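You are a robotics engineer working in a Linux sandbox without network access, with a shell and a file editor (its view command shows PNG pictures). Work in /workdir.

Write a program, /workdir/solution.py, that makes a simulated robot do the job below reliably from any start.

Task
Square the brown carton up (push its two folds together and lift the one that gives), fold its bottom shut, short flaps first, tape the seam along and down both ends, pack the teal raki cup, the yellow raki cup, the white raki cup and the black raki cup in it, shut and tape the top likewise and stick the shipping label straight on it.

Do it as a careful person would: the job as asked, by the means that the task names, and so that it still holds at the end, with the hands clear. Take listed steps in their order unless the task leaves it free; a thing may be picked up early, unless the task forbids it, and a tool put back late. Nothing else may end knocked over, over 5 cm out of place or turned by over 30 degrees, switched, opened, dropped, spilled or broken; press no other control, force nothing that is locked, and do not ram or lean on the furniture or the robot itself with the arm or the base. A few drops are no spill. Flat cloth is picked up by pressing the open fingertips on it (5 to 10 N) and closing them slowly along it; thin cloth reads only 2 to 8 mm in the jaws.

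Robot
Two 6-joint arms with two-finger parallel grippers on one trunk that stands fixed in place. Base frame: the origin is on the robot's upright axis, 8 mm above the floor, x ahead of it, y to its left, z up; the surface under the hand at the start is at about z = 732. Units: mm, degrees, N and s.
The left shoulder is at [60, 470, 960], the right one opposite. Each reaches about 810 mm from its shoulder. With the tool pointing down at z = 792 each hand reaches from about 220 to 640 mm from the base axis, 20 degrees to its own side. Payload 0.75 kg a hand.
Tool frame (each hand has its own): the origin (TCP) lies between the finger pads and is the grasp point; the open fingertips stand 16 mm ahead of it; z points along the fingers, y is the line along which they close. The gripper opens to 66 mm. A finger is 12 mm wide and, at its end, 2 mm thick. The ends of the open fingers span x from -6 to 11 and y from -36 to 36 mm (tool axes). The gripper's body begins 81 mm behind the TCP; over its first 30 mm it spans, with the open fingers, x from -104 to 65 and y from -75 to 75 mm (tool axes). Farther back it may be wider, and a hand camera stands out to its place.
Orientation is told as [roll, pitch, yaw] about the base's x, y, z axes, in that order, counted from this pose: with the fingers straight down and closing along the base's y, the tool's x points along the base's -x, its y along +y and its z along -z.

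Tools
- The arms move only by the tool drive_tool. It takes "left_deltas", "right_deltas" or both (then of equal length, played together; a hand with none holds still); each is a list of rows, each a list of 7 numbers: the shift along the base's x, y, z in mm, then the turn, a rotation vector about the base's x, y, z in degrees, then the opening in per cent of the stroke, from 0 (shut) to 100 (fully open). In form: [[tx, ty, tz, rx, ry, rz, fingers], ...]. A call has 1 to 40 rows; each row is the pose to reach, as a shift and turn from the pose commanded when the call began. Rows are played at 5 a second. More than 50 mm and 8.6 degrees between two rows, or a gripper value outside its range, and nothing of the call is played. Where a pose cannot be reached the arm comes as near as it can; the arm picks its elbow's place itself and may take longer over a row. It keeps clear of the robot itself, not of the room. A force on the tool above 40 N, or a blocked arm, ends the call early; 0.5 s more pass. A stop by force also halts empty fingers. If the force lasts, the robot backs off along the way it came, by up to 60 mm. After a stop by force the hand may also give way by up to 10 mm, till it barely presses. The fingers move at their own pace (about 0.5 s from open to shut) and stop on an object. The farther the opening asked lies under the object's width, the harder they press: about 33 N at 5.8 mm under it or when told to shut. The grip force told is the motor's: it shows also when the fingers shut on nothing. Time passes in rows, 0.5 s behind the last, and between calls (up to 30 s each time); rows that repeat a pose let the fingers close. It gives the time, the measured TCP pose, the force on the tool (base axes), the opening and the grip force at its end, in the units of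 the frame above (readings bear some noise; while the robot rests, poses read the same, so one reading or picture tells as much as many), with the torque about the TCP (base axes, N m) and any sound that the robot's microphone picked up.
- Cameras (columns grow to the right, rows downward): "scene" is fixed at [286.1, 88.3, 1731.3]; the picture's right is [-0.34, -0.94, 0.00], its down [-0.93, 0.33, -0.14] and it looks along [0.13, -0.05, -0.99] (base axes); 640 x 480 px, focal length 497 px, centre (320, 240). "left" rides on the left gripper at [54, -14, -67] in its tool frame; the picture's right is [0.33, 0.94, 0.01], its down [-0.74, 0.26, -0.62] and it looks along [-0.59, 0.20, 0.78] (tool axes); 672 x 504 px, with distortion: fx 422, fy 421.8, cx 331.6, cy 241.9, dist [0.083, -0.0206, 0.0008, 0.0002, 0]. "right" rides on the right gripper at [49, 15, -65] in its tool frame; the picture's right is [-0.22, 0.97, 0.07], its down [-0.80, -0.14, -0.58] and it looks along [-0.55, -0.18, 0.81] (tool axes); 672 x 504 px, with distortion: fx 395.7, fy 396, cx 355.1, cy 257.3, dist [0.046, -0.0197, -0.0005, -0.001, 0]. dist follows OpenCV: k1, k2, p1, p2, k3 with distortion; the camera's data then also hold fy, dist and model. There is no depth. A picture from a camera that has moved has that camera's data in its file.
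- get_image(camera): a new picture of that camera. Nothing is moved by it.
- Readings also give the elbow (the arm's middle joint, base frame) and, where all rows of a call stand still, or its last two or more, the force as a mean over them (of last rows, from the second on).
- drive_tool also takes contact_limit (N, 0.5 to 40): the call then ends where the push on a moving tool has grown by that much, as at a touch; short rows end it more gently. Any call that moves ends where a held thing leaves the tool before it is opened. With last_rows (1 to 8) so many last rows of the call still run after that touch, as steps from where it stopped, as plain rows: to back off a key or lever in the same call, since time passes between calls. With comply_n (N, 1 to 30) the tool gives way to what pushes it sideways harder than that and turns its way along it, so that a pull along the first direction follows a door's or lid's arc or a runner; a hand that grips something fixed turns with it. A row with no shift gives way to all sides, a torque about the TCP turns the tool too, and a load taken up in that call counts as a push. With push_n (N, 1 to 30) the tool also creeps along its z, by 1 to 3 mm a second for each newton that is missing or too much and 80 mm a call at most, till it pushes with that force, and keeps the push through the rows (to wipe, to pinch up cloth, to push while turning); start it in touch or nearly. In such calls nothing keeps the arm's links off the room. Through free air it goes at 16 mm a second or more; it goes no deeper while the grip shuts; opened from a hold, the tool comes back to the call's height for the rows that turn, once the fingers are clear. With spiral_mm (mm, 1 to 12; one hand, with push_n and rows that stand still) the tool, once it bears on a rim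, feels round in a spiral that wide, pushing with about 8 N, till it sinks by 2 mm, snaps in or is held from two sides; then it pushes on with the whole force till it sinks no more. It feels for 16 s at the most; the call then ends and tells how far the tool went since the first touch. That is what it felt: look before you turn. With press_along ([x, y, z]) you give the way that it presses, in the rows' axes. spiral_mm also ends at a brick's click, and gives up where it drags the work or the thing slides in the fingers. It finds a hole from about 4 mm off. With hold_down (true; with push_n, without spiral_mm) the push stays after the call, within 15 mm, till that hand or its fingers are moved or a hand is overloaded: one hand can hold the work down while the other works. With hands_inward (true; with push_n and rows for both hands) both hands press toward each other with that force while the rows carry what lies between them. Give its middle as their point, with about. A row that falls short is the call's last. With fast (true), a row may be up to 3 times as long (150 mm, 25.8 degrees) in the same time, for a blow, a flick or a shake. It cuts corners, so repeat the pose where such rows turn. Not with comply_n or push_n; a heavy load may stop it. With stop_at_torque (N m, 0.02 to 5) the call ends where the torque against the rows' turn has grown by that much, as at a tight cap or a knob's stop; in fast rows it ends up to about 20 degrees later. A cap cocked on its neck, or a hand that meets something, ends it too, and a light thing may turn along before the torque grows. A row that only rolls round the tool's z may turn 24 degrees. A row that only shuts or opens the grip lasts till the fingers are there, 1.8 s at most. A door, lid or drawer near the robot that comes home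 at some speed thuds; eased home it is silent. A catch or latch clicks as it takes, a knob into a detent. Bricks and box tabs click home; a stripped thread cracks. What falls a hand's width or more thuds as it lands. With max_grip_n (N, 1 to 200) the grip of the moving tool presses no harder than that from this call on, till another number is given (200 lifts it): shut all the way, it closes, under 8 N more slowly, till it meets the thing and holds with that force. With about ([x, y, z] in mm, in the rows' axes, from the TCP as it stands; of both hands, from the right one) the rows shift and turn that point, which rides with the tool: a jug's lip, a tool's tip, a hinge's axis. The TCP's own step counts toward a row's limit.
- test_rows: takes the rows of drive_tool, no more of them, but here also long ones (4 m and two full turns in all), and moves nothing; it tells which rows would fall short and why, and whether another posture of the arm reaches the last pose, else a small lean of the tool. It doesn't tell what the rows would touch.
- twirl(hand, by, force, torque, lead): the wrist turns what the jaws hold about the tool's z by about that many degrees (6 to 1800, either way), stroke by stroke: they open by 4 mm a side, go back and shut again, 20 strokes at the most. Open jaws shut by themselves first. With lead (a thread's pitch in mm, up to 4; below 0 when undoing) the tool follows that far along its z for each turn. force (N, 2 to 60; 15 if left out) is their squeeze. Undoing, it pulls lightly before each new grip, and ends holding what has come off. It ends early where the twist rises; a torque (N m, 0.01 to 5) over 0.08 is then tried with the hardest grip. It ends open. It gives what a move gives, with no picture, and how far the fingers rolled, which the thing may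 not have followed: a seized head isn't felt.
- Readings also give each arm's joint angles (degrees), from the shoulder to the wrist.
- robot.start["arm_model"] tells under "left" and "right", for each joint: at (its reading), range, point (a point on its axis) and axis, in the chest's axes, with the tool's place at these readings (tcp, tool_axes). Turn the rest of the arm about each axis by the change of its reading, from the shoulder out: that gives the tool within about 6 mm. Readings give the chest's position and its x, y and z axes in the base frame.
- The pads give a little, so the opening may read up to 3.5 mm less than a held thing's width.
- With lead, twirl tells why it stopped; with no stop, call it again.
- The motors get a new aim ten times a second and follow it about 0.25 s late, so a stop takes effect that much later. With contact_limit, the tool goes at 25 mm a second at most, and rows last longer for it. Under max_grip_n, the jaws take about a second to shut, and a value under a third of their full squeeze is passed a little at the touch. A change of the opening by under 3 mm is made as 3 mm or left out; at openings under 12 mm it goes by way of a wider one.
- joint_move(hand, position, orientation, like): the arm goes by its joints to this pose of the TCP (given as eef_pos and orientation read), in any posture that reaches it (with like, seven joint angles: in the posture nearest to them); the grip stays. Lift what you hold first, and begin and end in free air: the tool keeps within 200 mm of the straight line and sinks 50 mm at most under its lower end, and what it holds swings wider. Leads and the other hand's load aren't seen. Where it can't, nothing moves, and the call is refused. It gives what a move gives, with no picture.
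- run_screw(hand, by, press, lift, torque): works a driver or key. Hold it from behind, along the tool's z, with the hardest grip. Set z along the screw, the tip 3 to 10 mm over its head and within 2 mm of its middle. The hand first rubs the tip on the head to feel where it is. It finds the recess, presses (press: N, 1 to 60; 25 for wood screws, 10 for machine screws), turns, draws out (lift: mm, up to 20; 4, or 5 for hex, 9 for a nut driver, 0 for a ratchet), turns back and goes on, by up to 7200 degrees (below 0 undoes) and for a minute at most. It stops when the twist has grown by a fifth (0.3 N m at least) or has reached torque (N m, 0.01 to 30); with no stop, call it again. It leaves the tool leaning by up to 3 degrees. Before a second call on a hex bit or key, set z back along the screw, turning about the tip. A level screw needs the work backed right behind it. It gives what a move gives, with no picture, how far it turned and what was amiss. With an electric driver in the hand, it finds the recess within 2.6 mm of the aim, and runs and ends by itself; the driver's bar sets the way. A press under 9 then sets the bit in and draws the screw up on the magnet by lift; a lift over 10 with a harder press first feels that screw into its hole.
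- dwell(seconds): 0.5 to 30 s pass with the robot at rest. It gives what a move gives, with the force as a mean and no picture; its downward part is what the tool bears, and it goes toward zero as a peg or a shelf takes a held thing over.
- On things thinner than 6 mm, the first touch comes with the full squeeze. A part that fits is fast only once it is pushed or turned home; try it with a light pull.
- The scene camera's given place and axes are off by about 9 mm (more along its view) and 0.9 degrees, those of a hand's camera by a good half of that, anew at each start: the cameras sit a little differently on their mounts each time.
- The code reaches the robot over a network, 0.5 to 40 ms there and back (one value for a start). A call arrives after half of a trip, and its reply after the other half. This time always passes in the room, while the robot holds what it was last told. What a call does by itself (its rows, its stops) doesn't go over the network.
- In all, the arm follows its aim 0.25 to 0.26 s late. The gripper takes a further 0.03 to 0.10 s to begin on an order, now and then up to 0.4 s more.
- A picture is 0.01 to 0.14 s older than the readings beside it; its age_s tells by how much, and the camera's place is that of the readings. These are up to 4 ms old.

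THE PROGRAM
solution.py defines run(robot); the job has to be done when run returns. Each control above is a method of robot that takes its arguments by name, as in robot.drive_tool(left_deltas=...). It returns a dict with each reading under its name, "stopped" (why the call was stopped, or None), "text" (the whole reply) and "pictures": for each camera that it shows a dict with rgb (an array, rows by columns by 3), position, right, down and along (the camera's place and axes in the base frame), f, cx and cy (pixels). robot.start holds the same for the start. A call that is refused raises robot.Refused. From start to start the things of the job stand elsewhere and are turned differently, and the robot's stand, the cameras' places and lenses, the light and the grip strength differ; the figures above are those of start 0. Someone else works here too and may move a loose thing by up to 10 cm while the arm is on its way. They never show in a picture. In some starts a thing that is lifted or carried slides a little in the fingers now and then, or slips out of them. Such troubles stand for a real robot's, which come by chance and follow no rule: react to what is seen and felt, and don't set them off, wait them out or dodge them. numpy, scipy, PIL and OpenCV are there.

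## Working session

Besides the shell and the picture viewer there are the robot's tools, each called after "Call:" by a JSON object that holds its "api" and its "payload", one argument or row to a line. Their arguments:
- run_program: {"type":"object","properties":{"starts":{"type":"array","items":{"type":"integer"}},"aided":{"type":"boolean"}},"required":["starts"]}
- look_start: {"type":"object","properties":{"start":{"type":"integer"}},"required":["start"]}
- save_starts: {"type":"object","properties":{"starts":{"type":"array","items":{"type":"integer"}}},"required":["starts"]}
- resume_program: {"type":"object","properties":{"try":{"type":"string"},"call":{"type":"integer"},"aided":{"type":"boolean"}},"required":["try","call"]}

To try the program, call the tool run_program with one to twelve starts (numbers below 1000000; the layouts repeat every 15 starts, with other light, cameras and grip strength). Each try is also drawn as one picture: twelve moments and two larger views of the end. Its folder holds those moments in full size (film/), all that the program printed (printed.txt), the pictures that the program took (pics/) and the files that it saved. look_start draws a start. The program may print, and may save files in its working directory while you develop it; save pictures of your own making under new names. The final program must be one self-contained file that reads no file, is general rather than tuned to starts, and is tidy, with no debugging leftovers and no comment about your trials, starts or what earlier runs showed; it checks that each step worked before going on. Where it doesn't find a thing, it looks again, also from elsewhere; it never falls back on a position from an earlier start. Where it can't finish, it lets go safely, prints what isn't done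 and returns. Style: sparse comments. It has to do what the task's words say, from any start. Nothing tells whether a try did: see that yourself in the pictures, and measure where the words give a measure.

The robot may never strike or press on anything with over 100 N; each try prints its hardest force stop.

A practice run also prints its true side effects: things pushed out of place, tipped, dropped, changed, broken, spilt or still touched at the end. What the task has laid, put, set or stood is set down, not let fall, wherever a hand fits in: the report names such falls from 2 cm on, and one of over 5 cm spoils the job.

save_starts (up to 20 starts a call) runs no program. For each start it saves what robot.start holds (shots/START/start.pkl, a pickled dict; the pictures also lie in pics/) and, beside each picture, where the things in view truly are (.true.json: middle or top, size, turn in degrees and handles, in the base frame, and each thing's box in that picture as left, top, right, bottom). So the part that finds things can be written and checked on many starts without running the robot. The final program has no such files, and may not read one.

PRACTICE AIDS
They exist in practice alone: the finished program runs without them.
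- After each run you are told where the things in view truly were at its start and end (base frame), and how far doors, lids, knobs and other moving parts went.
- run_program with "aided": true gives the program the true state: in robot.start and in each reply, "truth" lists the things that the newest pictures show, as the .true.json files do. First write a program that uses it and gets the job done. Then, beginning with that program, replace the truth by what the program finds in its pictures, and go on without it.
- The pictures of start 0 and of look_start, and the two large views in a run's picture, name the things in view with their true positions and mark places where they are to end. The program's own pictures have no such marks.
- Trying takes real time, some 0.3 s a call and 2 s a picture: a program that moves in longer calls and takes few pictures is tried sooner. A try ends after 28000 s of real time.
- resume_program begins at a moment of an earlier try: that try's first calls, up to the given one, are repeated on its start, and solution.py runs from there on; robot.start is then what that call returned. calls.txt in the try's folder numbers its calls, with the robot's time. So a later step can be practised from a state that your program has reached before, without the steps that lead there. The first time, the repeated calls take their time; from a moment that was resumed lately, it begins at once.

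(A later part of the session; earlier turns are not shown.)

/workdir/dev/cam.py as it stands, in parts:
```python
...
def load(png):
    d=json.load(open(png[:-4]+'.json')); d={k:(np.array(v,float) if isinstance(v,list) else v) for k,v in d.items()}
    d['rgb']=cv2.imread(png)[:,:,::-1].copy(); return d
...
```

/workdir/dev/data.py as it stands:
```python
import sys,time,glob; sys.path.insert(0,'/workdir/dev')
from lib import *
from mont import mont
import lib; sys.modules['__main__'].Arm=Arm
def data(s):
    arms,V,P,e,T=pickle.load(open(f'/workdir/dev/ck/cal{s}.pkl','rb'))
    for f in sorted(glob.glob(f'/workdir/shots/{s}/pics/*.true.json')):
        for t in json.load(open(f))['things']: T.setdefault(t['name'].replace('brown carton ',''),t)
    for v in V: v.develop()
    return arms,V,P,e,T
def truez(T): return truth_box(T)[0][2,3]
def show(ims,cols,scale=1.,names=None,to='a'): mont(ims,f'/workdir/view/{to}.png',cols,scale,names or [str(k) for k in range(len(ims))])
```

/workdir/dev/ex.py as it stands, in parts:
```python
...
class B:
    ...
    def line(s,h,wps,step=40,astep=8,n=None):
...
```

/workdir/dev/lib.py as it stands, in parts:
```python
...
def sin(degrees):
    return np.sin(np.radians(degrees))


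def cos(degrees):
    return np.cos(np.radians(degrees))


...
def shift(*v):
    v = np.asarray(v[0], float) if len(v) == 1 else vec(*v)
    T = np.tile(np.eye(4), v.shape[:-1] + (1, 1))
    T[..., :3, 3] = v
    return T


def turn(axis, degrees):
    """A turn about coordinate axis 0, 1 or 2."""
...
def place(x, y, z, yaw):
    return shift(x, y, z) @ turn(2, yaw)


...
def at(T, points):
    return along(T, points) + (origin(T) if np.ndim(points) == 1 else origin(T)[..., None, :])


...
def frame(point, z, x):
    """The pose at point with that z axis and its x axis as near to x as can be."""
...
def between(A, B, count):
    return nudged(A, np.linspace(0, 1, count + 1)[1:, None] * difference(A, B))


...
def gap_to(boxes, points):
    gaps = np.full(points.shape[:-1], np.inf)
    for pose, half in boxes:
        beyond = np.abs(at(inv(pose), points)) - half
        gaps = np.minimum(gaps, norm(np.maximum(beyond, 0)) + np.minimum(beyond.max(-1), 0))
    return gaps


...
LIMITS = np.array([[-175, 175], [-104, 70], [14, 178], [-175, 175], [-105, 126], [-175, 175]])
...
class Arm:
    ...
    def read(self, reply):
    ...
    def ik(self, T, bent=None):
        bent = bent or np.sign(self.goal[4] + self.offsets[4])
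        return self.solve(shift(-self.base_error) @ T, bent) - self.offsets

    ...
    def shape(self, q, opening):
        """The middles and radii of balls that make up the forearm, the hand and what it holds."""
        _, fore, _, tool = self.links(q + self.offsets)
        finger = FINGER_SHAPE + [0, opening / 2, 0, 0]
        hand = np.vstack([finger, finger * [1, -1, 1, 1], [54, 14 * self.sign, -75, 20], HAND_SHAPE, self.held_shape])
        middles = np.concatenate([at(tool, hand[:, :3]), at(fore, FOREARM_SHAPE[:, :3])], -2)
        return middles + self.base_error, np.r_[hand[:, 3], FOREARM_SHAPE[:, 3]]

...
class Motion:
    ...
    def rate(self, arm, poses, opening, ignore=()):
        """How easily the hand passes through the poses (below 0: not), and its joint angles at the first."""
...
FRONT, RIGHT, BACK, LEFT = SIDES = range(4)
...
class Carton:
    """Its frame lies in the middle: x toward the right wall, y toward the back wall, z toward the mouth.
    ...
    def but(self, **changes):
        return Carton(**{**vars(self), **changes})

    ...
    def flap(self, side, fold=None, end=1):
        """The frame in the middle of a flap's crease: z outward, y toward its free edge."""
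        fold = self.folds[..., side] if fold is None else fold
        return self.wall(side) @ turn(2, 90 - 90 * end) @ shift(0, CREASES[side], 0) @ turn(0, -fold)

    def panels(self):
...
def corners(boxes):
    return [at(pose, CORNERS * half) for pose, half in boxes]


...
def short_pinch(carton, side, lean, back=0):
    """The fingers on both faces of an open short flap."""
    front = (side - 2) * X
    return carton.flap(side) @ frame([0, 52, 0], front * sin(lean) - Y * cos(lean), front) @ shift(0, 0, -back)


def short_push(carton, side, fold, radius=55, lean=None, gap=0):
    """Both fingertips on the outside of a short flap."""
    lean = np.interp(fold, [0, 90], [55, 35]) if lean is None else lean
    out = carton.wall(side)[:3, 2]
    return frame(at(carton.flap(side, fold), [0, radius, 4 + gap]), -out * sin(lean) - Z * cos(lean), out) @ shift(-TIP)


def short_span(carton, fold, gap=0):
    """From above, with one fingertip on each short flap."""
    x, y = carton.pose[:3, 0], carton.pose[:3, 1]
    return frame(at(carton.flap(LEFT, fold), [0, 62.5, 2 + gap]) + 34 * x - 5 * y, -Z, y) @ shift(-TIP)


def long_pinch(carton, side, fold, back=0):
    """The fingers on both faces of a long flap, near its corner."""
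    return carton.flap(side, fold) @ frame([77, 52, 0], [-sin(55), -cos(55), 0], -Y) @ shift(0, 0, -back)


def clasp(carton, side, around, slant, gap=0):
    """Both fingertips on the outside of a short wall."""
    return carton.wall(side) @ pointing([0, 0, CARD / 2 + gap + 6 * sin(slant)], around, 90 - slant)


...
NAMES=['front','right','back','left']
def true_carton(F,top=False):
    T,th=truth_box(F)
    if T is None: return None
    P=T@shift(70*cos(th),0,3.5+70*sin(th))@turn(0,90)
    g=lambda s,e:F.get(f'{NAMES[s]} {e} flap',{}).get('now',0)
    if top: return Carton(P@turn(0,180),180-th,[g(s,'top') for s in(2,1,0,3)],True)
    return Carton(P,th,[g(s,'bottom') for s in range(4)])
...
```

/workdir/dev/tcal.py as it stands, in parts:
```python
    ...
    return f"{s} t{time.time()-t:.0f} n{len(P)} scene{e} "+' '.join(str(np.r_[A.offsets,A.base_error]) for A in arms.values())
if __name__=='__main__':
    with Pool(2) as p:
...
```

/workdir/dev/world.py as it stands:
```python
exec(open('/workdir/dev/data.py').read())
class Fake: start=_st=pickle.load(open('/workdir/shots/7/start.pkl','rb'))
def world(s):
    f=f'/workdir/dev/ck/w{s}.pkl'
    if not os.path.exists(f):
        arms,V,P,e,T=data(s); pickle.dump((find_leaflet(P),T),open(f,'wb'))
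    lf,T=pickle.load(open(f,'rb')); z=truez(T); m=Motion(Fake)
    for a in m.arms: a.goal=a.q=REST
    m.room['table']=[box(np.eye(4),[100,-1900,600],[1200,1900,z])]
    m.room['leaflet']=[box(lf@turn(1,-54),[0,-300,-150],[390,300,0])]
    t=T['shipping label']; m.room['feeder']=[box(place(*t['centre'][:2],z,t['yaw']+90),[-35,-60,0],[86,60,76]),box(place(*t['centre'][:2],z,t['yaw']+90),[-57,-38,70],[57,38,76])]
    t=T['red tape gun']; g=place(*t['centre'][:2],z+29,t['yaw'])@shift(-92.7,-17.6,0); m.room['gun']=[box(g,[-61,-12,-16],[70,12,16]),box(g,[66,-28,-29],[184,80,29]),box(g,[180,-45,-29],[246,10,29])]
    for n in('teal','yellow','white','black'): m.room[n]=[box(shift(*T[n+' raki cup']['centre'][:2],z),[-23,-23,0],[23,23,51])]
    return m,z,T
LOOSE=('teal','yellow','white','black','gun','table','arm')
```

View /workdir/start0/pics/000_scene.png

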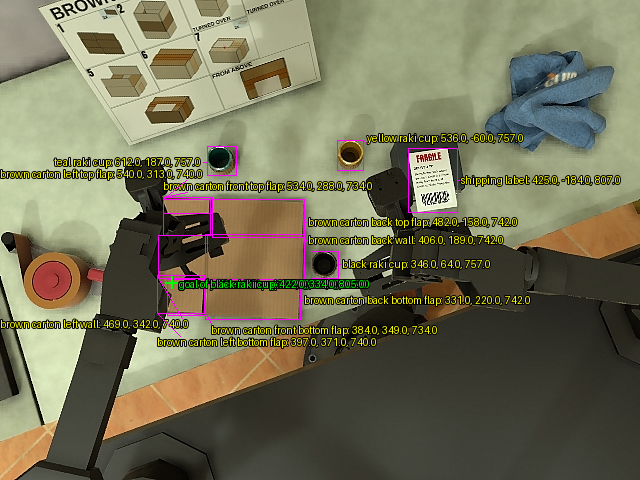

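```bash
cd /workdir && cat dev/layouts.py dev/tfind.py dev/dry.py; ls view | head -50; ls dev/ck
```

```text
import sys; sys.path.insert(0,'/workdir/dev')
from cam import *; from mont import mont
ims=[]
for s in range(15):
    c=load(f'/workdir/shots/{s}/pics/000_scene.png'); T=json.load(open(f'/workdir/shots/{s}/pics/000_scene.true.json'))['things']
    z=[t for t in T if t['name']=='brown carton'][0]['foot_top_z'][0] if any(t['name']=='brown carton' for t in T) else 740
    ims.append(ortho(c,z,x=(150,900),y=(-550,650),res=3.)[:,:,::-1].copy())
mont(ims,'/workdir/view/b.png',4,1.0,[str(s) for s in range(15)])
exec(open('/workdir/dev/data.py').read())
from multiprocessing import Pool
cv2.setNumThreads(1)
def one(s):
    arms,V,P,e,T=data(s); z=truez(T); W=[V[k] for k in (0,1,2,12,13,14)]; t=time.time()
    lf=find_leaflet(P); leaf=[box(lf@turn(1,-54),[0,-230,-150],[390,230,0])]
    pts=level(742,cell=4.); bare=bare_table(V,pts)
    back=leaf+[box(np.eye(4),[-900,-2000,700],[230,2000,730])]
    G,f=find_flat_carton(W,back,742,6); G0=truth_box(T)[0]; d=difference(G0,G); z=G[2,3]; g=d[:3]
    out=f"{s:2d} {d[[0,1,2,5]]} f{f:.2f} t{time.time()-t:.0f}"
    if 'leaflet' in T: out+=f" leaf{at(inv(lf),T['leaflet']['centre'])[1]:.0f}"
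    Gn,f=find_gun(V,level(z)); tg=T['red tape gun']; Tg=place(*tg['centre'],tg['yaw'])@shift(-92.7,-17.6,0); out+=f" gun{difference(np.eye(4),inv(shift(g)@Tg)@Gn)[[0,1,5]]} {f:.2f}"
    Ln,f=find_label(V,level(z+75)); tg=T['shipping label']; Tg=place(*tg['centre'],tg['yaw']+90); out+=f" lab{difference(np.eye(4),inv(shift(g)@Tg)@Ln)[[0,1,5]]} {f:.2f}"
    out+='\n    '
    for p,f in find_rims(V,level(z),5):
        n=min(('teal','yellow','white','black'),key=lambda n:norm(p[:2]-T[n+' raki cup']['centre'][:2])); c=T[n+' raki cup']; dd=p-g-[*c['centre'][:2],c['foot_top_z'][1]-50]
        out+=f" {n[0] if norm(dd)<9 else '-'}{dd.round().astype(int)} {f:.2f} {(100*colour_at(V,p+ring(0,0,50,19.8))).astype(int)}"
    return out,cv2.cvtColor(np.uint8(bare[::-1,::-1]*200),cv2.COLOR_GRAY2BGR)
with Pool(2) as p: R=p.map(one,range(15))
import re
for r,_ in R: print(re.sub(r'\[ ','[',re.sub(' +',' ',r)))
show([i for _,i in R],5)
# dry run of solution.py against a fake robot that follows commands exactly (reach checks only)
import sys; sys.path.insert(0,'/workdir'); import os,pickle; os.chdir('/tmp')
import solution as S
from solution import *
class Fake:
    Refused=KeyboardInterrupt
    def __init__(s): s.start=pickle.load(open('/workdir/shots/7/start.pkl','rb')); s.start.update(stopped=None,text='clock',truth=json.load(open('/workdir/shots/7/pics/000_scene.true.json'))['things'])
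    def __getattr__(s,n): return lambda **k:s.start
S.Motion.take=lambda m,r:r
_p=S.Motion.play
def play(m,paths,**k):
    _p(m,paths,**k)
    for a in m.arms: a.q=a.goal; a.width=a.opening
S.Motion.play=play; S.report=lambda *a:0
try: S.run(Fake()); print('dry ok')
finally: print(open('out.txt').read()[-1500:])
a.png
b.png
cal0.pkl
cal1.pkl
cal10.pkl
cal11.pkl
cal12.pkl
cal13.pkl
cal14.pkl
cal2.pkl
cal3.pkl
cal4.pkl
cal5.pkl
cal6.pkl
cal7.pkl
cal8.pkl
cal9.pkl
gun.pkl
gun2.pkl
sq.pkl
sq102.pkl
sq72.pkl
sq95.pkl
w0.pkl
```

```bash
cd /workdir && cat > dev/plan_view.py <<'E'
exec(open('/workdir/dev/world.py').read())
def canvas(): return np.full((250,440,3),235,np.uint8)
def px(p): p=np.asarray(p); return np.int32(np.stack([(760-p[...,1])/3,(880-p[...,0])/3],-1))
def poly(im,b,col,t=-1):
    h=cv2.convexHull(px(corners([b])[0]))
    cv2.fillConvexPoly(im,h,col) if t<0 else cv2.polylines(im,[h],True,col,t)
COL=dict(teal=(150,150,0),yellow=(0,200,230),white=(190,190,190),black=(0,0,0),gun=(0,0,220),feeder=(90,90,90))
def layout(s):
    m,z,T=world(s); im=canvas()
    for x in range(200,900,100): cv2.line(im,tuple(px([x,760])),tuple(px([x,-600])),(210,210,210)); cv2.putText(im,str(x),tuple(px([x,755])),0,.3,(0,0,0))
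    for y in range(-500,800,100): cv2.line(im,tuple(px([130,y])),tuple(px([880,y])),(210,210,210)); cv2.putText(im,str(y),tuple(px([140,y+25])),0,.3,(0,0,0))
    lf=pickle.load(open(f'/workdir/dev/ck/w{s}.pkl','rb'))[0]
    a,b=at(lf,[[(z-700)/1.376,-230,0],[(z-700)/1.376,230,0]]); cv2.line(im,tuple(px(a)),tuple(px(b)),(200,0,0),2)
    c=true_carton(T)
    for b in c.panels(): poly(im,b,(70,130,180))
    for b in c.panels()[9:11]: poly(im,b,(0,60,90),1)
    for n,col in COL.items():
        for b in m.room[n]: poly(im,b,col)
    return im
if __name__=='__main__': show([layout(s) for s in range(15)],3,to='b')
E
python3 dev/plan_view.py
```

```text
(no output)
```

View /workdir/view/b.png

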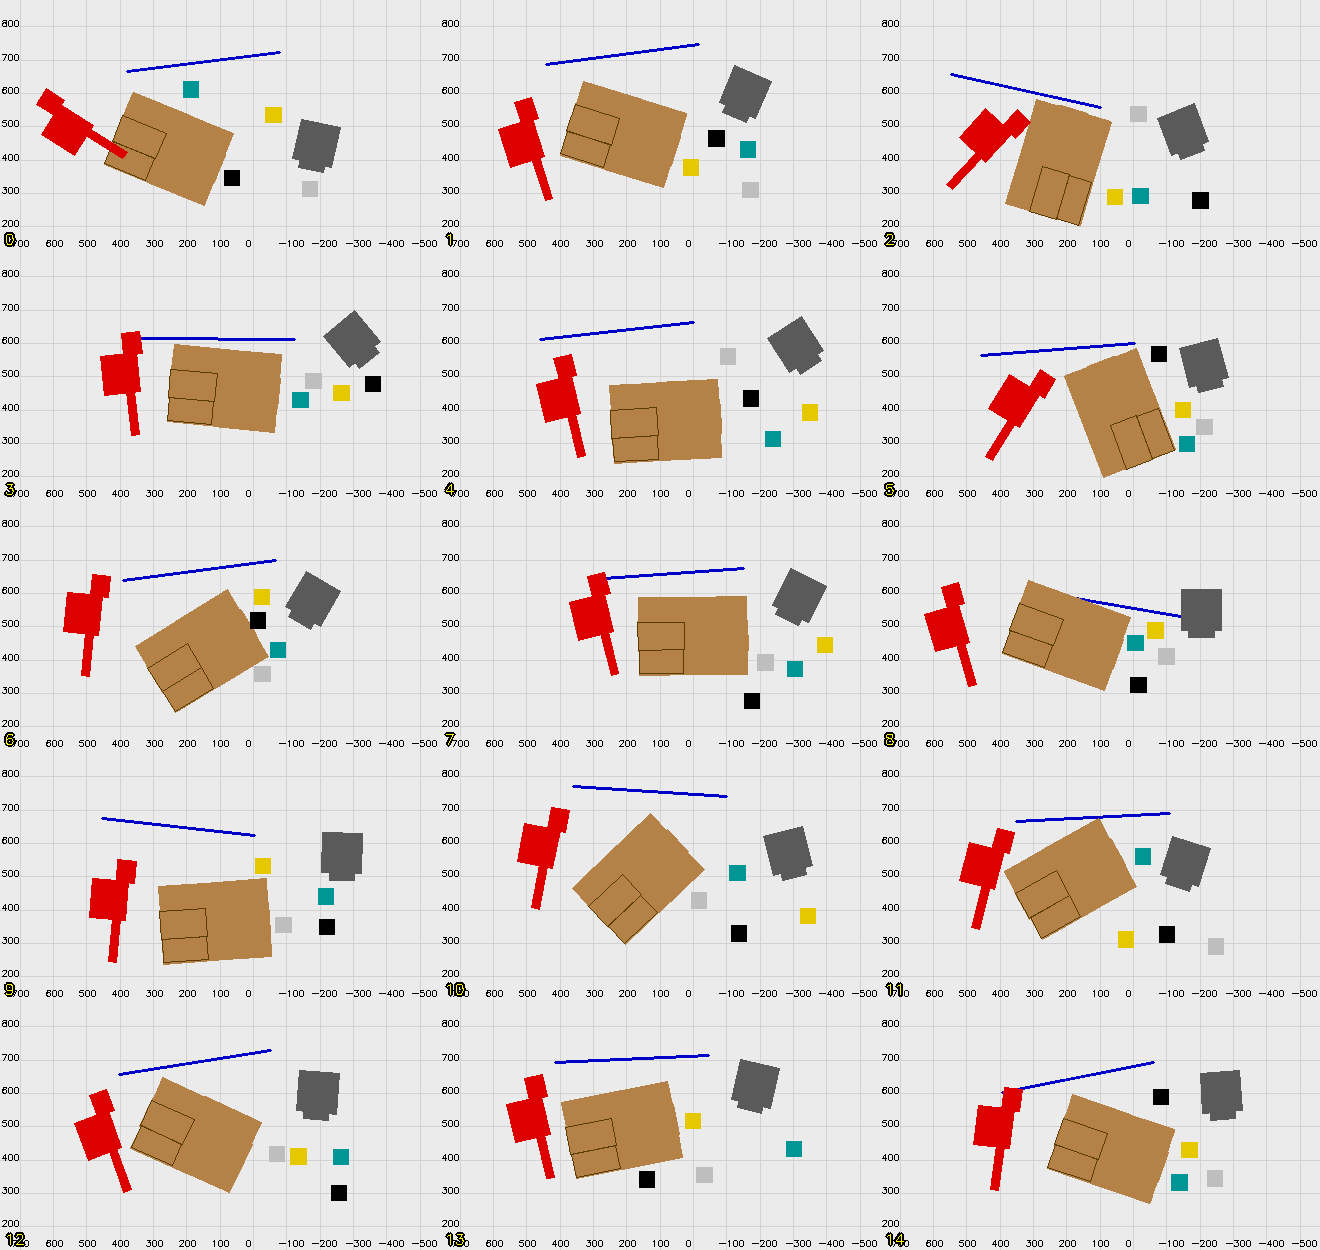

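```bash
cd /workdir
cat > /tmp/a.py <<'E'
exec(open('/workdir/dev/world.py').read())
m,z,T=world(0); L,R=m.arms
for s in (2,5,8,11): w=world(s)[0]; m.room[f'f{s}']=w.room['feeder']; m.room[f'l{s}']=w.room['leaflet']
F=turn(2,180)
def jobs(c):
    return {'sL':(L,[short_push(c,LEFT,f) for f in(0,50,100)]),'sR':(R,[short_push(c,RIGHT,f) for f in(0,50,100)]+[short_push(c,RIGHT,96,40,60)]),'span':(L,[short_span(c,100,100),short_span(c,100)]),
    'F':(R,[long_pinch(c,FRONT,0,50)]+[long_pinch(c,FRONT,f) for f in(0,25,50,72)]),'B':(L,[long_pinch(c,BACK,0,50)]+[long_pinch(c,BACK,f) for f in(0,25,50)]),
    'pL':(L,[short_pinch(c,LEFT,5,b) for b in(50,0)]),'pR':(R,[short_pinch(c,RIGHT,5,b) for b in(50,0)])}
t=time.time();n=0
for x,y in((400,70),(380,60),(380,30),(365,10),(360,50)):
  for hd in (-80,-90,-100,-110):
    out=[]
    for h in (116.4,47.5):
        c=Carton(place(x,y,z+h,hd),90); out.append(' '.join('%s%3d/%3d'%(k,m.rate(a,np.array(p),30,LOOSE)[0],m.rate(a,np.array(p)@F,30,LOOSE)[0]) for k,(a,p) in jobs(c).items())); n+=14
    print(x,y,'%4d'%hd,' | '.join(out))
print((time.time()-t)/n)
E
python3 /tmp/a.py
```

```text
400 70  -80 sL 15/ 15 sR 15/ 15 span 15/ 15 F 10/ 10 B 15/ 15 pL 15/ 15 pR -2/ -2 | sL 15/ 15 sR  3/-35 span 15/ 15 F -7/ -7 B 15/ 15 pL 15/ 15 pR -2/ -2
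400 70  -90 sL 15/ 15 sR 15/ 15 span 15/ 15 F 15/ 15 B 15/ 15 pL 15/ 15 pR -2/ -2 | sL 15/ 15 sR 14/-33 span 15/ 15 F  2/ -1 B 15/ 15 pL 15/ 15 pR 15/ 15
400 70 -100 sL 15/ 15 sR 15/ 15 span 15/ 15 F 15/ 15 B 15/ 15 pL 15/ 15 pR  0/  0 | sL 15/ 15 sR 15/-19 span 15/ 15 F  3/  3 B 15/ 15 pL 15/ 15 pR 15/ 15
400 70 -110 sL 15/ 15 sR  9/  9 span 15/ 15 F  2/  2 B 15/ 15 pL 15/ 13 pR 15/ 15 | sL 15/ 15 sR  8/  8 span 15/ 15 F  7/  7 B 15/ 15 pL 15/ 13 pR 15/ 15
380 60  -80 sL 15/ 15 sR 15/ 15 span 15/ 15 F 15/ 15 B 15/ 15 pL 15/ 15 pR -2/ -2 | sL 15/ 15 sR  2/-34 span 15/ 15 F  0/ -2 B 15/ 10 pL 15/ 15 pR 15/ 15
380 60  -90 sL 15/ 15 sR 15/ 15 span 15/ 15 F 15/ 15 B 15/ 15 pL 15/ 15 pR 15/ 15 | sL 15/ 15 sR 15/-33 span 15/ 15 F  2/  2 B 15/ 15 pL 15/ 15 pR 15/ 15
380 60 -100 sL 15/ 15 sR 15/ 15 span 15/ 15 F 14/ 14 B 15/ 15 pL 15/ 15 pR 15/ 15 | sL 15/ 15 sR 15/ -1 span 15/ 15 F  5/  5 B 15/ 15 pL 15/ 15 pR 15/ 15
380 60 -110 sL 15/ 15 sR  8/  8 span 15/ 15 F  1/  1 B 15/ 15 pL 15/ 15 pR 15/ 15 | sL 15/ 15 sR  6/  6 span 15/ 15 F  8/  8 B 15/ 15 pL 15/ 15 pR 15/ 15
380 30  -80 sL 15/ 15 sR 15/ 15 span  5/  5 F 15/ 15 B 15/  9 pL 15/ 15 pR 15/ 15 | sL 15/ 15 sR -5/-33 span 15/ 15 F-23/-22 B 15/  5 pL 15/ 15 pR 15/ 15
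380 30  -90 sL 15/ 15 sR 15/ 15 span 10/ 10 F 15/ 15 B 15/ 15 pL 15/ 15 pR 15/ 15 | sL 15/ 15 sR -2/-33 span 15/ 15 F-18/-17 B 15/ 15 pL 15/ 15 pR 15/ 15
380 30 -100 sL 15/ 15 sR 15/ 15 span 13/ 13 F 15/ 15 B 15/ 15 pL 15/ 15 pR 15/ 15 | sL 15/ 15 sR 15/ -8 span 15/ 15 F -9/-10 B 15/ 15 pL 15/ 15 pR 15/ 15
380 30 -110 sL 15/ 15 sR  9/  9 span 15/ 15 F  3/  3 B 15/ 15 pL 15/ 15 pR 15/ 15 | sL 15/ 15 sR  7/  7 span 15/ 15 F  4/  3 B 15/ 15 pL 15/ 15 pR 15/ 15
365 10  -80 sL 15/ 15 sR 15/ 15 span -2/ -2 F 15/ 15 B 15/  1 pL 15/ 15 pR 15/ 15 | sL 15/ 15 sR -6/-33 span 15/ 15 F-29/-27 B 15/  0 pL 15/ 15 pR 15/ 15
365 10  -90 sL 15/ 15 sR 15/ 15 span -2/ -2 F 15/ 15 B 15/ 15 pL 15/ 15 pR 15/ 15 | sL 15/ 15 sR  5/-33 span 15/ 15 F-21/-19 B 15/ 15 pL 15/ 15 pR 15/ 15
365 10 -100 sL 15/ 15 sR 15/ 15 span -2/ -2 F 15/ 15 B 15/ 15 pL 15/ 15 pR 15/ 15 | sL 15/ 15 sR 15/  2 span 15/ 15 F-10/-12 B 15/ 15 pL 15/ 15 pR 15/ 15
365 10 -110 sL 15/ 15 sR  9/  9 span  4/  4 F  3/  3 B 15/ 15 pL 15/ 15 pR 15/ 15 | sL 15/ 15 sR  7/  7 span 15/ 15 F -6/ -8 B 15/ 15 pL 15/ 15 pR 15/ 15
360 50  -80 sL 15/ 15 sR 15/ 15 span 15/ 15 F 15/ 15 B 15/  9 pL 15/ 15 pR 15/ 15 | sL 15/ 15 sR  6/-33 span 15/ 15 F  2/ -2 B 15/  5 pL 15/ 15 pR 15/ 15
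360 50  -90 sL 15/ 15 sR 15/ 15 span 15/ 15 F 15/ 15 B 15/ 15 pL 15/ 15 pR 15/ 15 | sL 15/ 15 sR 15/-21 span 15/ 15 F  4/  4 B 15/ 15 pL 15/ 15 pR 15/ 15
360 50 -100 sL 15/ 15 sR 15/ 15 span 15/ 15 F 13/ 13 B 15/ 15 pL 15/ 15 pR 15/ 15 | sL 15/ 15 sR 15/ 15 span 15/ 15 F  5/  5 B 15/ 15 pL 15/ 15 pR 15/ 15
360 50 -110 sL 15/ 15 sR  6/  6 span 15/ 15 F  0/  0 B 15/ 15 pL 15/ 15 pR 15/ 15 | sL 15/ 15 sR  5/  5 span 15/ 15 F  9/  5 B 15/ 15 pL 15/ 15 pR 15/ 15
0.0016176359994070871
```

```bash
cd /workdir && cat > /tmp/a.py <<'E'
exec(open('/workdir/dev/world.py').read())
m,z,T=world(0); L,R=m.arms
for s in (2,5,8,11): w=world(s)[0]; m.room[f'f{s}']=w.room['feeder']; m.room[f'l{s}']=w.room['leaflet']
F=turn(2,180)
def lp(c,side,fold,end,slant,back=0):
    k=1 if (side==FRONT)==(end==RIGHT) else -1
    return c.flap(side, fold) @ frame([77*k, 52, 0], [-k*sin(slant), -cos(slant), 0], -Y) @ shift(0, 0, -back)
def why(a,p,o=24,ig=LOOSE):
    p=np.array(p); e,q0=m.rate(a,p,o,ig)
    if e>12: return '%3d   '%e
    q=a.ik(p,np.sign(q0[4])); sh=a.shape(q,o); g={n:(gap_to(b,sh[0])-sh[1]).min() for n,b in m.room.items() if n not in ig}; n=min(g,key=g.get)
    mg=np.minimum(q-LIMITS[:,0],LIMITS[:,1]-q).min(0)
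    return '%3d%-3s'%(e,n[:2] if g[n]<e+3 else 'j%d'%mg.argmin() if mg.min()<e+3 else 'sg')
if __name__=='__main__':
 for A in((375,60,-95),(375,60,-105)):
  for h in (116.4,47.5):
    c=Carton(place(*A[:2],z+h,A[2]),90); d=Carton(place(400,70,z+h,-135),90); mid=c.but(pose=between(c.pose,d.pose,2)[0])
    for a,end in((R,RIGHT),(L,LEFT)):
      for side in(FRONT,BACK):
        out=[]
        for sl in(30,45,55):
            p=np.array([lp(c,side,0,end,sl,50)]+[lp(c,side,f,end,sl) for f in(0,25,50,72,45)]); p2=np.array([lp(k,side,45,end,sl) for k in(c,mid,d)]+[lp(d,side,45,end,sl,60)])
            out.append(f'{sl}:'+why(a,p)+why(a,np.r_[p,p2])+'/'+why(a,p@F)+why(a,np.r_[p,p2]@F))
        print(A,h,a.name[0],NAMES[side][0],' | '.join(out))
E
python3 /tmp/a.py
```

```text
(375, 60, -95) 116.4 r f 30: 14    14   / 14    14    | 45: 15    15   / 15    15    | 55: 15    15   / 15    15   
(375, 60, -95) 116.4 r b 30: 15    15   /-302sg -302sg  | 45:-47sg -47sg /-222sg -222sg  | 55: 12    12   /-300sg -300sg 
(375, 60, -95) 116.4 l f 30: 14   -19j4 / 14   -19j4  | 45: 15   -14j4 / 15   -14j4  | 55: 15   -11j4 / 15   -11j4 
(375, 60, -95) 116.4 l b 30:-53sg -53sg /-216sg -270sg  | 45: 15    15   /  9j3   9j3  | 55: 15    15   / 15    15   
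(375, 60, -95) 47.5 r f 30:  6j1   6j1 /  6j1   6j1  | 45:  8f2   8f2 /  8f2   8f2  | 55:  3f2   3f2 /  3f2  -7tr 
(375, 60, -95) 47.5 r b 30:  8sg   8sg /-295sg -295sg  | 45:  3sg   3sg /-284sg -284sg  | 55: 11fe  11fe /-303sg -303sg 
(375, 60, -95) 47.5 l f 30: 11j1 -14j4 / 11j1 -14j4  | 45: 15   -10j4 / 15   -10j4  | 55: 15    -9j1 / 15    -9j1 
(375, 60, -95) 47.5 l b 30:  2sg   2sg /-272sg -309sg  | 45: 15    15   /  8j3   8j3  | 55: 15    15   / 15    15   
(375, 60, -105) 116.4 r f 30: 15    15   / 13    13    | 45: 13    13   / 13    13    | 55:  7sg   7sg /  7sg   7sg 
(375, 60, -105) 116.4 r b 30: 15    15   /-307sg -307sg  | 45:  1sg   1sg /-280sg -280sg  | 55:  4sg   4sg /-290sg -290sg 
(375, 60, -105) 116.4 l f 30:  2j4 -19j4 /  2j4 -19j4  | 45: 15   -14j4 / 15   -14j4  | 55: 15   -11j4 / 15   -11j4 
(375, 60, -105) 116.4 l b 30:  7sg   7sg /  0j3   0j3  | 45: 15    15   / 15    15    | 55: 15    15   / 15    15   
(375, 60, -105) 47.5 r f 30: 14    14   / 14    14    | 45:  5sg   5sg /  5sg   5sg  | 55:  8fe   8fe /  8fe  -7tr 
(375, 60, -105) 47.5 r b 30: 15    15   /-303sg -303sg  | 45:-48sg -48sg /-221sg -221sg  | 55:  7tr   7tr /-301sg -301sg 
(375, 60, -105) 47.5 l f 30:  3j1 -14j4 /  3j1 -14j4  | 45: 10j1 -10j4 / 10j1 -10j4  | 55: 14    -9j1 / 14    -9j1 
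(375, 60, -105) 47.5 l b 30: 10sg  10sg /  0j3   0j3  | 45: 15    15   / 15    15    | 55: 15    15   / 15    15   
```

```bash
cd /workdir && cp /tmp/a.py dev/why.py && cat > /tmp/b.py <<'E'
__name__='x'; exec(open('/workdir/dev/why.py').read())
A=place(375,60,z,-95); B=place(400,70,z,-135)
def tipping(a,b,angles,low,lift):
    "carton poses from spot a to spot b; angle 0 upright, 90 lying with mouth to the robot"
    S=np.concatenate([[a],between(a,b,len(angles)-1)]); angles=np.array(angles,float)
    h=np.where(cos(angles)>0,low*cos(angles),-116.4*cos(angles))+73.5*np.abs(sin(angles))+lift
    return S@shift(0,0,h)@turn(0,angles)
print('stand up')
for x,y in((400,60),(420,60),(440,60),(460,60),(400,170),(420,170),(440,170),(460,170),(440,250)):
  for hd in(-90,-105):
    out=[]
    for l0 in (20,35):
      for low in(116.4,47.5):
        P=tipping(place(x,y,z,hd),A,np.linspace(90,0,7),low,5)
        out.append(''.join(why(a,[short_pinch(Carton(P[0],90),s,l0,40)]+[short_pinch(Carton(p,90),s,l) for p,l in zip(P,np.linspace(l0,5,7))],40) for a,s in((L,LEFT),(R,RIGHT))))
    print(x,y,hd,' | '.join(out))
print('lay down')
for e in((450,60,-95),(450,60,-110),(440,70,-120)):
  P=tipping(B,place(e[0],e[1],z,e[2]),np.linspace(180,90,7),47.5,5)
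  for a,s in((L,LEFT),(R,RIGHT)):
   for sl in (15,30,45):
    print(e,a.name[0],sl,' '.join('%d:'%ar+why(a,[clasp(Carton(P[0],90),s,ar,sl,30)]+[clasp(Carton(p,90),s,ar,sl) for p in P]+[clasp(Carton(P[-1],90),s,ar,sl,30)],60,('teal','yellow','white','black','gun','arm')) for ar in range(0,181,30)))
E
python3 /tmp/b.py; grep -n "def clasp" -A12 old/src/*.py exp/flip.py | head -40
```

```text
stand up
400 60 -90 -42tr -42tr  | -42tr -42tr  | -27sg -27sg  | -27sg -27sg 
400 60 -105 -13tr -52tr  | -13tr -52tr  | -11tr -33sg  | -11tr -33sg 
420 60 -90 -22tr -22tr  | -22tr -22tr  | -19tr -19tr  | -19tr -19tr 
420 60 -105  -5tr -36tr  |  -5tr -36tr  |   8tr -24sg  |   8tr -24sg 
440 60 -90  -6tr  -6tr  |  -6tr  -6tr  |   0tr   0tr  |   0tr   0tr 
440 60 -105   0tr -16tr  |   0tr -16tr  |  15   -14tr  |  15   -14tr 
460 60 -90  -3tr  -3tr  |  -3tr  -3tr  |  15    15    |  15    15   
460 60 -105   3tr  -6tr  |   3tr  -6tr  |  15     5tr  |  15     5tr 
400 170 -90 -312sg -42tr  | -312sg -42tr  | -27sg -27sg  | -27sg -27sg 
400 170 -105 -309sg -49tr  | -310sg -49tr  | -11tr -34sg  | -11tr -34sg 
420 170 -90 -22tr -22tr  | -22tr -22tr  | -19tr -19tr  | -19tr -19tr 
420 170 -105 -309sg -37tr  | -310sg -37tr  |   0j5 -26sg  |   0j5 -26sg 
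440 170 -90  -6tr  -6tr  |  -6tr  -6tr  |   0tr   0tr  |   0tr   0tr 
440 170 -105 -311sg -18tr  | -312sg -18tr  |   1j5 -17tr  |   1j5 -17tr 
460 170 -90  -3tr  -3tr  |  -3tr  -3tr  |  12     9j1  |  12     9j1 
460 170 -105 -312sg -16j1  | -312sg -16j1  |   1j5 -11j1  |   1j5 -11j1 
440 250 -90 -309sg -15j1  | -309sg -15j1  |  -1tr -11j1  |  -1tr -11j1 
440 250 -105 -313sg -23tr  | -312sg -23tr  |  -4j5 -17tr  |  -4j5 -17tr 
lay down
(450, 60, -95) l 15 0:-11ta  30:-23l5  60:-25l5  90:-14l5  120:-14j1  150:-23j4  180:-26j4 
(450, 60, -95) l 30 0:  3l5  30:  0l5  60:  0l5  90:-12l5  120:-32l5  150:-58ta  180:-73ta 
(450, 60, -95) l 45 0: 15    30: 15    60:  2j1  90:-44l5  120:-72l5  150:-97ta  180:-109sg 
(450, 60, -95) r 15 0:-74fe  30:-75fe  60:-61fe  90:-309sg  120:-309sg  150:-309sg  180:-309sg 
(450, 60, -95) r 30 0:-73ta  30:-76sg  60:-70fe  90:-304sg  120:-302sg  150:-303sg  180:-306sg 
(450, 60, -95) r 45 0:-110sg  30:-97ta  60:-80sg  90:-204sg  120:-260sg  150:-222sg  180:-270sg 
(450, 60, -110) l 15 0:-11ta  30:-23l5  60:-25l5  90:-38l5  120:-49l5  150:-46l5  180:-30l5 
(450, 60, -110) l 30 0:  3l5  30:  0l5  60:-24l5  90:-44l5  120:-63l5  150:-78l5  180:-73ta 
(450, 60, -110) l 45 0: 15    30:  4j1  60:-15j1  90:-32l5  120:-57l5  150:-80ta  180:-109sg 
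(450, 60, -110) r 15 0:-52fe  30:-41fe  60:-53tr  90:-310sg  120:-309sg  150:-310sg  180:-310sg 
(450, 60, -110) r 30 0:-73ta  30:-58ta  60:-75fe  90:-305sg  120:-304sg  150:-305sg  180:-307sg 
(450, 60, -110) r 45 0:-110sg  30:-97ta  60:-76sg  90:-198sg  120:-271sg  150:-260sg  180:-247sg 
(440, 70, -120) l 15 0:-27l5  30:-23l5  60:-38l5  90:-48l5  120:-58l5  150:-67l5  180:-64l5 
(440, 70, -120) l 30 0: -8l5  30:-14j1  60:-17l5  90:-36l5  120:-55l5  150:-71l5  180:-79l5 
(440, 70, -120) l 45 0: 15    30:-10j1  60:-14j1  90:-22l5  120:-48l5  150:-69ta  180:-111ta 
(440, 70, -120) r 15 0:-23tr  30:-39tr  60:-53tr  90:-310sg  120:-310sg  150:-310sg  180:-310sg 
(440, 70, -120) r 30 0:-73ta  30:-58ta  60:-42fe  90:-306sg  120:-305sg  150:-305sg  180:-307sg 
(440, 70, -120) r 45 0:-110sg  30:-97ta  60:-68sg  90:-194sg  120:-266sg  150:-248sg  180:-246sg 
```

```bash
cd /workdir && cat > /tmp/b.py <<'E'
__name__='x'; exec(open('/workdir/dev/why.py').read())
A=place(375,60,z,-95); B=place(400,70,z,-135)
def tipping(a,b,angles,low,lift):
    S=np.concatenate([[a],between(a,b,len(angles)-1)]); angles=np.array(angles,float)
    h=np.where(cos(angles)>0,low*cos(angles),-116.4*cos(angles))+73.5*np.abs(sin(angles))+lift
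    return S@shift(0,0,h)@turn(0,angles)
def lip(c,slant,back=0): return c.flap(BACK)@frame([0,55,0],[-sin(slant),-cos(slant),0],X)@shift(0,0,-back)
IG=('teal','yellow','white','black','gun','arm')
print('stand up')
for x,y in((360,60),(400,60),(440,60),(360,170),(400,170),(460,170),(440,270)):
  for hd in(-70,-90,-115):
    out=[]
    for a,sls in ((L,(20,40)),(R,(-20,-40))):
     for sl in sls:
      for low in(116.4,47.5):
        P=tipping(place(x,y,z,hd),A,np.linspace(90,0,7),low,5); p=np.array([lip(Carton(P[0],90),sl,40)]+[lip(Carton(p,90),sl) for p in P])
        out.append(max(why(a,p,24,IG),why(a,p@F,24,IG),key=lambda s:int(s[:-3])))
      out.append('|')
    print(x,y,'%4d'%hd,''.join(out))
print(lip(Carton(P[0],90),40)[:3,2])
print('lay down')
for e in((380,80,-90),(400,100,-90),(380,120,-100),(400,100,-110),(400,140,-110),(400,70,-120),(400,70,-135)):
  M=place(e[0],e[1],z,e[2]); P=np.r_[tipping(B,M,[180]*3,47.5,5),tipping(M,M,np.linspace(180,90,7),47.5,5)]
  for a,s in((L,LEFT),(R,RIGHT)):
    r=[]
    for sl in (20,30,40):
     for ar in range(-180,180,15):
      for f in (0,180):
        p=np.array([clasp(Carton(P[0],90),s,ar,sl,30)]+[clasp(Carton(p,90),s,ar,sl) for p in P]+[clasp(Carton(P[-1],90),s,ar,sl,30)])@turn(2,f)
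        r.append((round(m.rate(a,p,60,IG)[0]),sl,ar,f))
    print(e,a.name[0],sorted(r)[::-1][:5])
E
python3 /tmp/b.py
```

```text
stand up
360 60  -70 -27tr -27tr |-27tr -27tr |-27tr -27tr |-24tr -24tr |
360 60  -90 -27tr -27tr |-27tr -27tr |-27tr -27tr |-27tr -27tr |
360 60 -115 -27tr -27tr |-12tr -12tr |-27tr -27tr |-27tr -27tr |
400 60  -70 -27tr -27tr |-27tr -27tr |-13tr -13tr |  0j3 -17sg |
400 60  -90 -27tr -27tr |-50sg -19tr |-27tr -27tr |-19tr -19tr |
400 60 -115  -3tr  -3tr |  5tr   5tr |-27tr -27tr |-27tr -27tr |
440 60  -70   0tr   0tr |  0tr -26sg | -2j2   5tr |-26sg -41sg |
440 60  -90   0tr   0tr |-112sg   0sg | -2j2   0tr |  5tr   5tr |
440 60 -115   5tr   5tr | 11sg  12   | -9j1  -9j1 |  0tr   0tr |
360 170  -70 -27tr -27tr |-27tr -89sg |-27tr -27tr |-24tr -24tr |
360 170  -90 -27tr -27tr |-59sg -27tr |-27tr -27tr |-27tr -27tr |
360 170 -115 -27tr -27tr |-12tr -12tr |-16tr -16tr |-25tr -25tr |
400 170  -70 -27tr -27tr |-27tr -90sg |-13tr -13tr |  5tr   3tr |
400 170  -90 -27tr -27tr |-25sg -19tr |-27tr -27tr |-19tr -19tr |
400 170 -115  -3tr  -3tr |  5tr   5tr |-16tr -16tr |-25tr -25tr |
460 170  -70   1tr   1tr | -4sg -40sg | -2j2   5tr |  1j3   0j3 |
460 170  -90   2tr   2tr |  1sg   5tr | -2j2  -2j1 |  5tr   5tr |
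460 170 -115 -312sg -312sg | 15    15   |-14j1 -14j1 |-15j1 -15j1 |
440 270  -70   0tr   0tr |-71sg   0tr | -6j1  -6j1 |  3j1   3j1 |
440 270  -90   0tr   0tr |  2j3   1j3 |-15j1 -15j1 |-15j1 -15j1 |
440 270 -115 -111sg -308sg | 15    15   |-14j1 -14j1 |-14j1 -14j1 |
[ 0.4 -0.9 -0. ]
lay down
(380, 80, -90) l [(15, 40, 60, 180), (15, 40, 60, 0), (15, 40, 45, 180), (15, 40, 45, 0), (15, 40, 30, 180)]
(380, 80, -90) r [(-16, 30, 165, 180), (-17, 20, 165, 180), (-18, 40, 165, 180), (-20, 30, 150, 180), (-22, 40, 150, 180)]
(400, 100, -90) l [(15, 40, 60, 0), (15, 40, 45, 180), (15, 40, 45, 0), (15, 40, 30, 180), (15, 40, 30, 0)]
(400, 100, -90) r [(-16, 30, 165, 180), (-17, 20, 165, 180), (-18, 40, 165, 180), (-20, 30, 150, 180), (-22, 40, 150, 180)]
(380, 120, -100) l [(15, 40, 60, 0), (15, 40, 45, 0), (15, 40, 30, 180), (15, 40, 30, 0), (15, 40, 15, 180)]
(380, 120, -100) r [(-8, 40, 120, 180), (-11, 40, 135, 180), (-13, 30, 120, 180), (-16, 30, 165, 180), (-16, 30, 135, 180)]
(400, 100, -110) l [(15, 40, 30, 0), (15, 40, 15, 180), (15, 40, 15, 0), (15, 40, 0, 180), (15, 40, 0, 0)]
(400, 100, -110) r [(-16, 40, 135, 180), (-16, 30, 165, 180), (-17, 20, 165, 180), (-17, 20, 135, 180), (-17, 20, 120, 180)]
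(400, 140, -110) l [(15, 40, 30, 0), (15, 40, 15, 180), (15, 40, 15, 0), (15, 40, 0, 180), (15, 40, 0, 0)]
(400, 140, -110) r [(-4, 30, 120, 180), (-12, 20, 120, 180), (-15, 30, 105, 180), (-16, 30, 165, 180), (-16, 30, 135, 180)]
(400, 70, -120) l [(15, 40, 15, 180), (15, 40, 15, 0), (15, 40, 0, 180), (15, 40, 0, 0), (12, 30, 15, 180)]
(400, 70, -120) r [(-2, 20, 105, 180), (-6, 30, 120, 180), (-10, 40, 135, 180), (-10, 40, 120, 180), (-10, 30, 105, 180)]
(400, 70, -135) l [(10, 40, -15, 180), (6, 40, 0, 180), (6, 30, -15, 180), (2, 40, -30, 180), (0, 30, -30, 180)]
(400, 70, -135) r [(3, 40, 120, 180), (3, 40, 105, 180), (2, 30, 120, 180), (1, 30, 105, 180), (-5, 40, 135, 180)]
```

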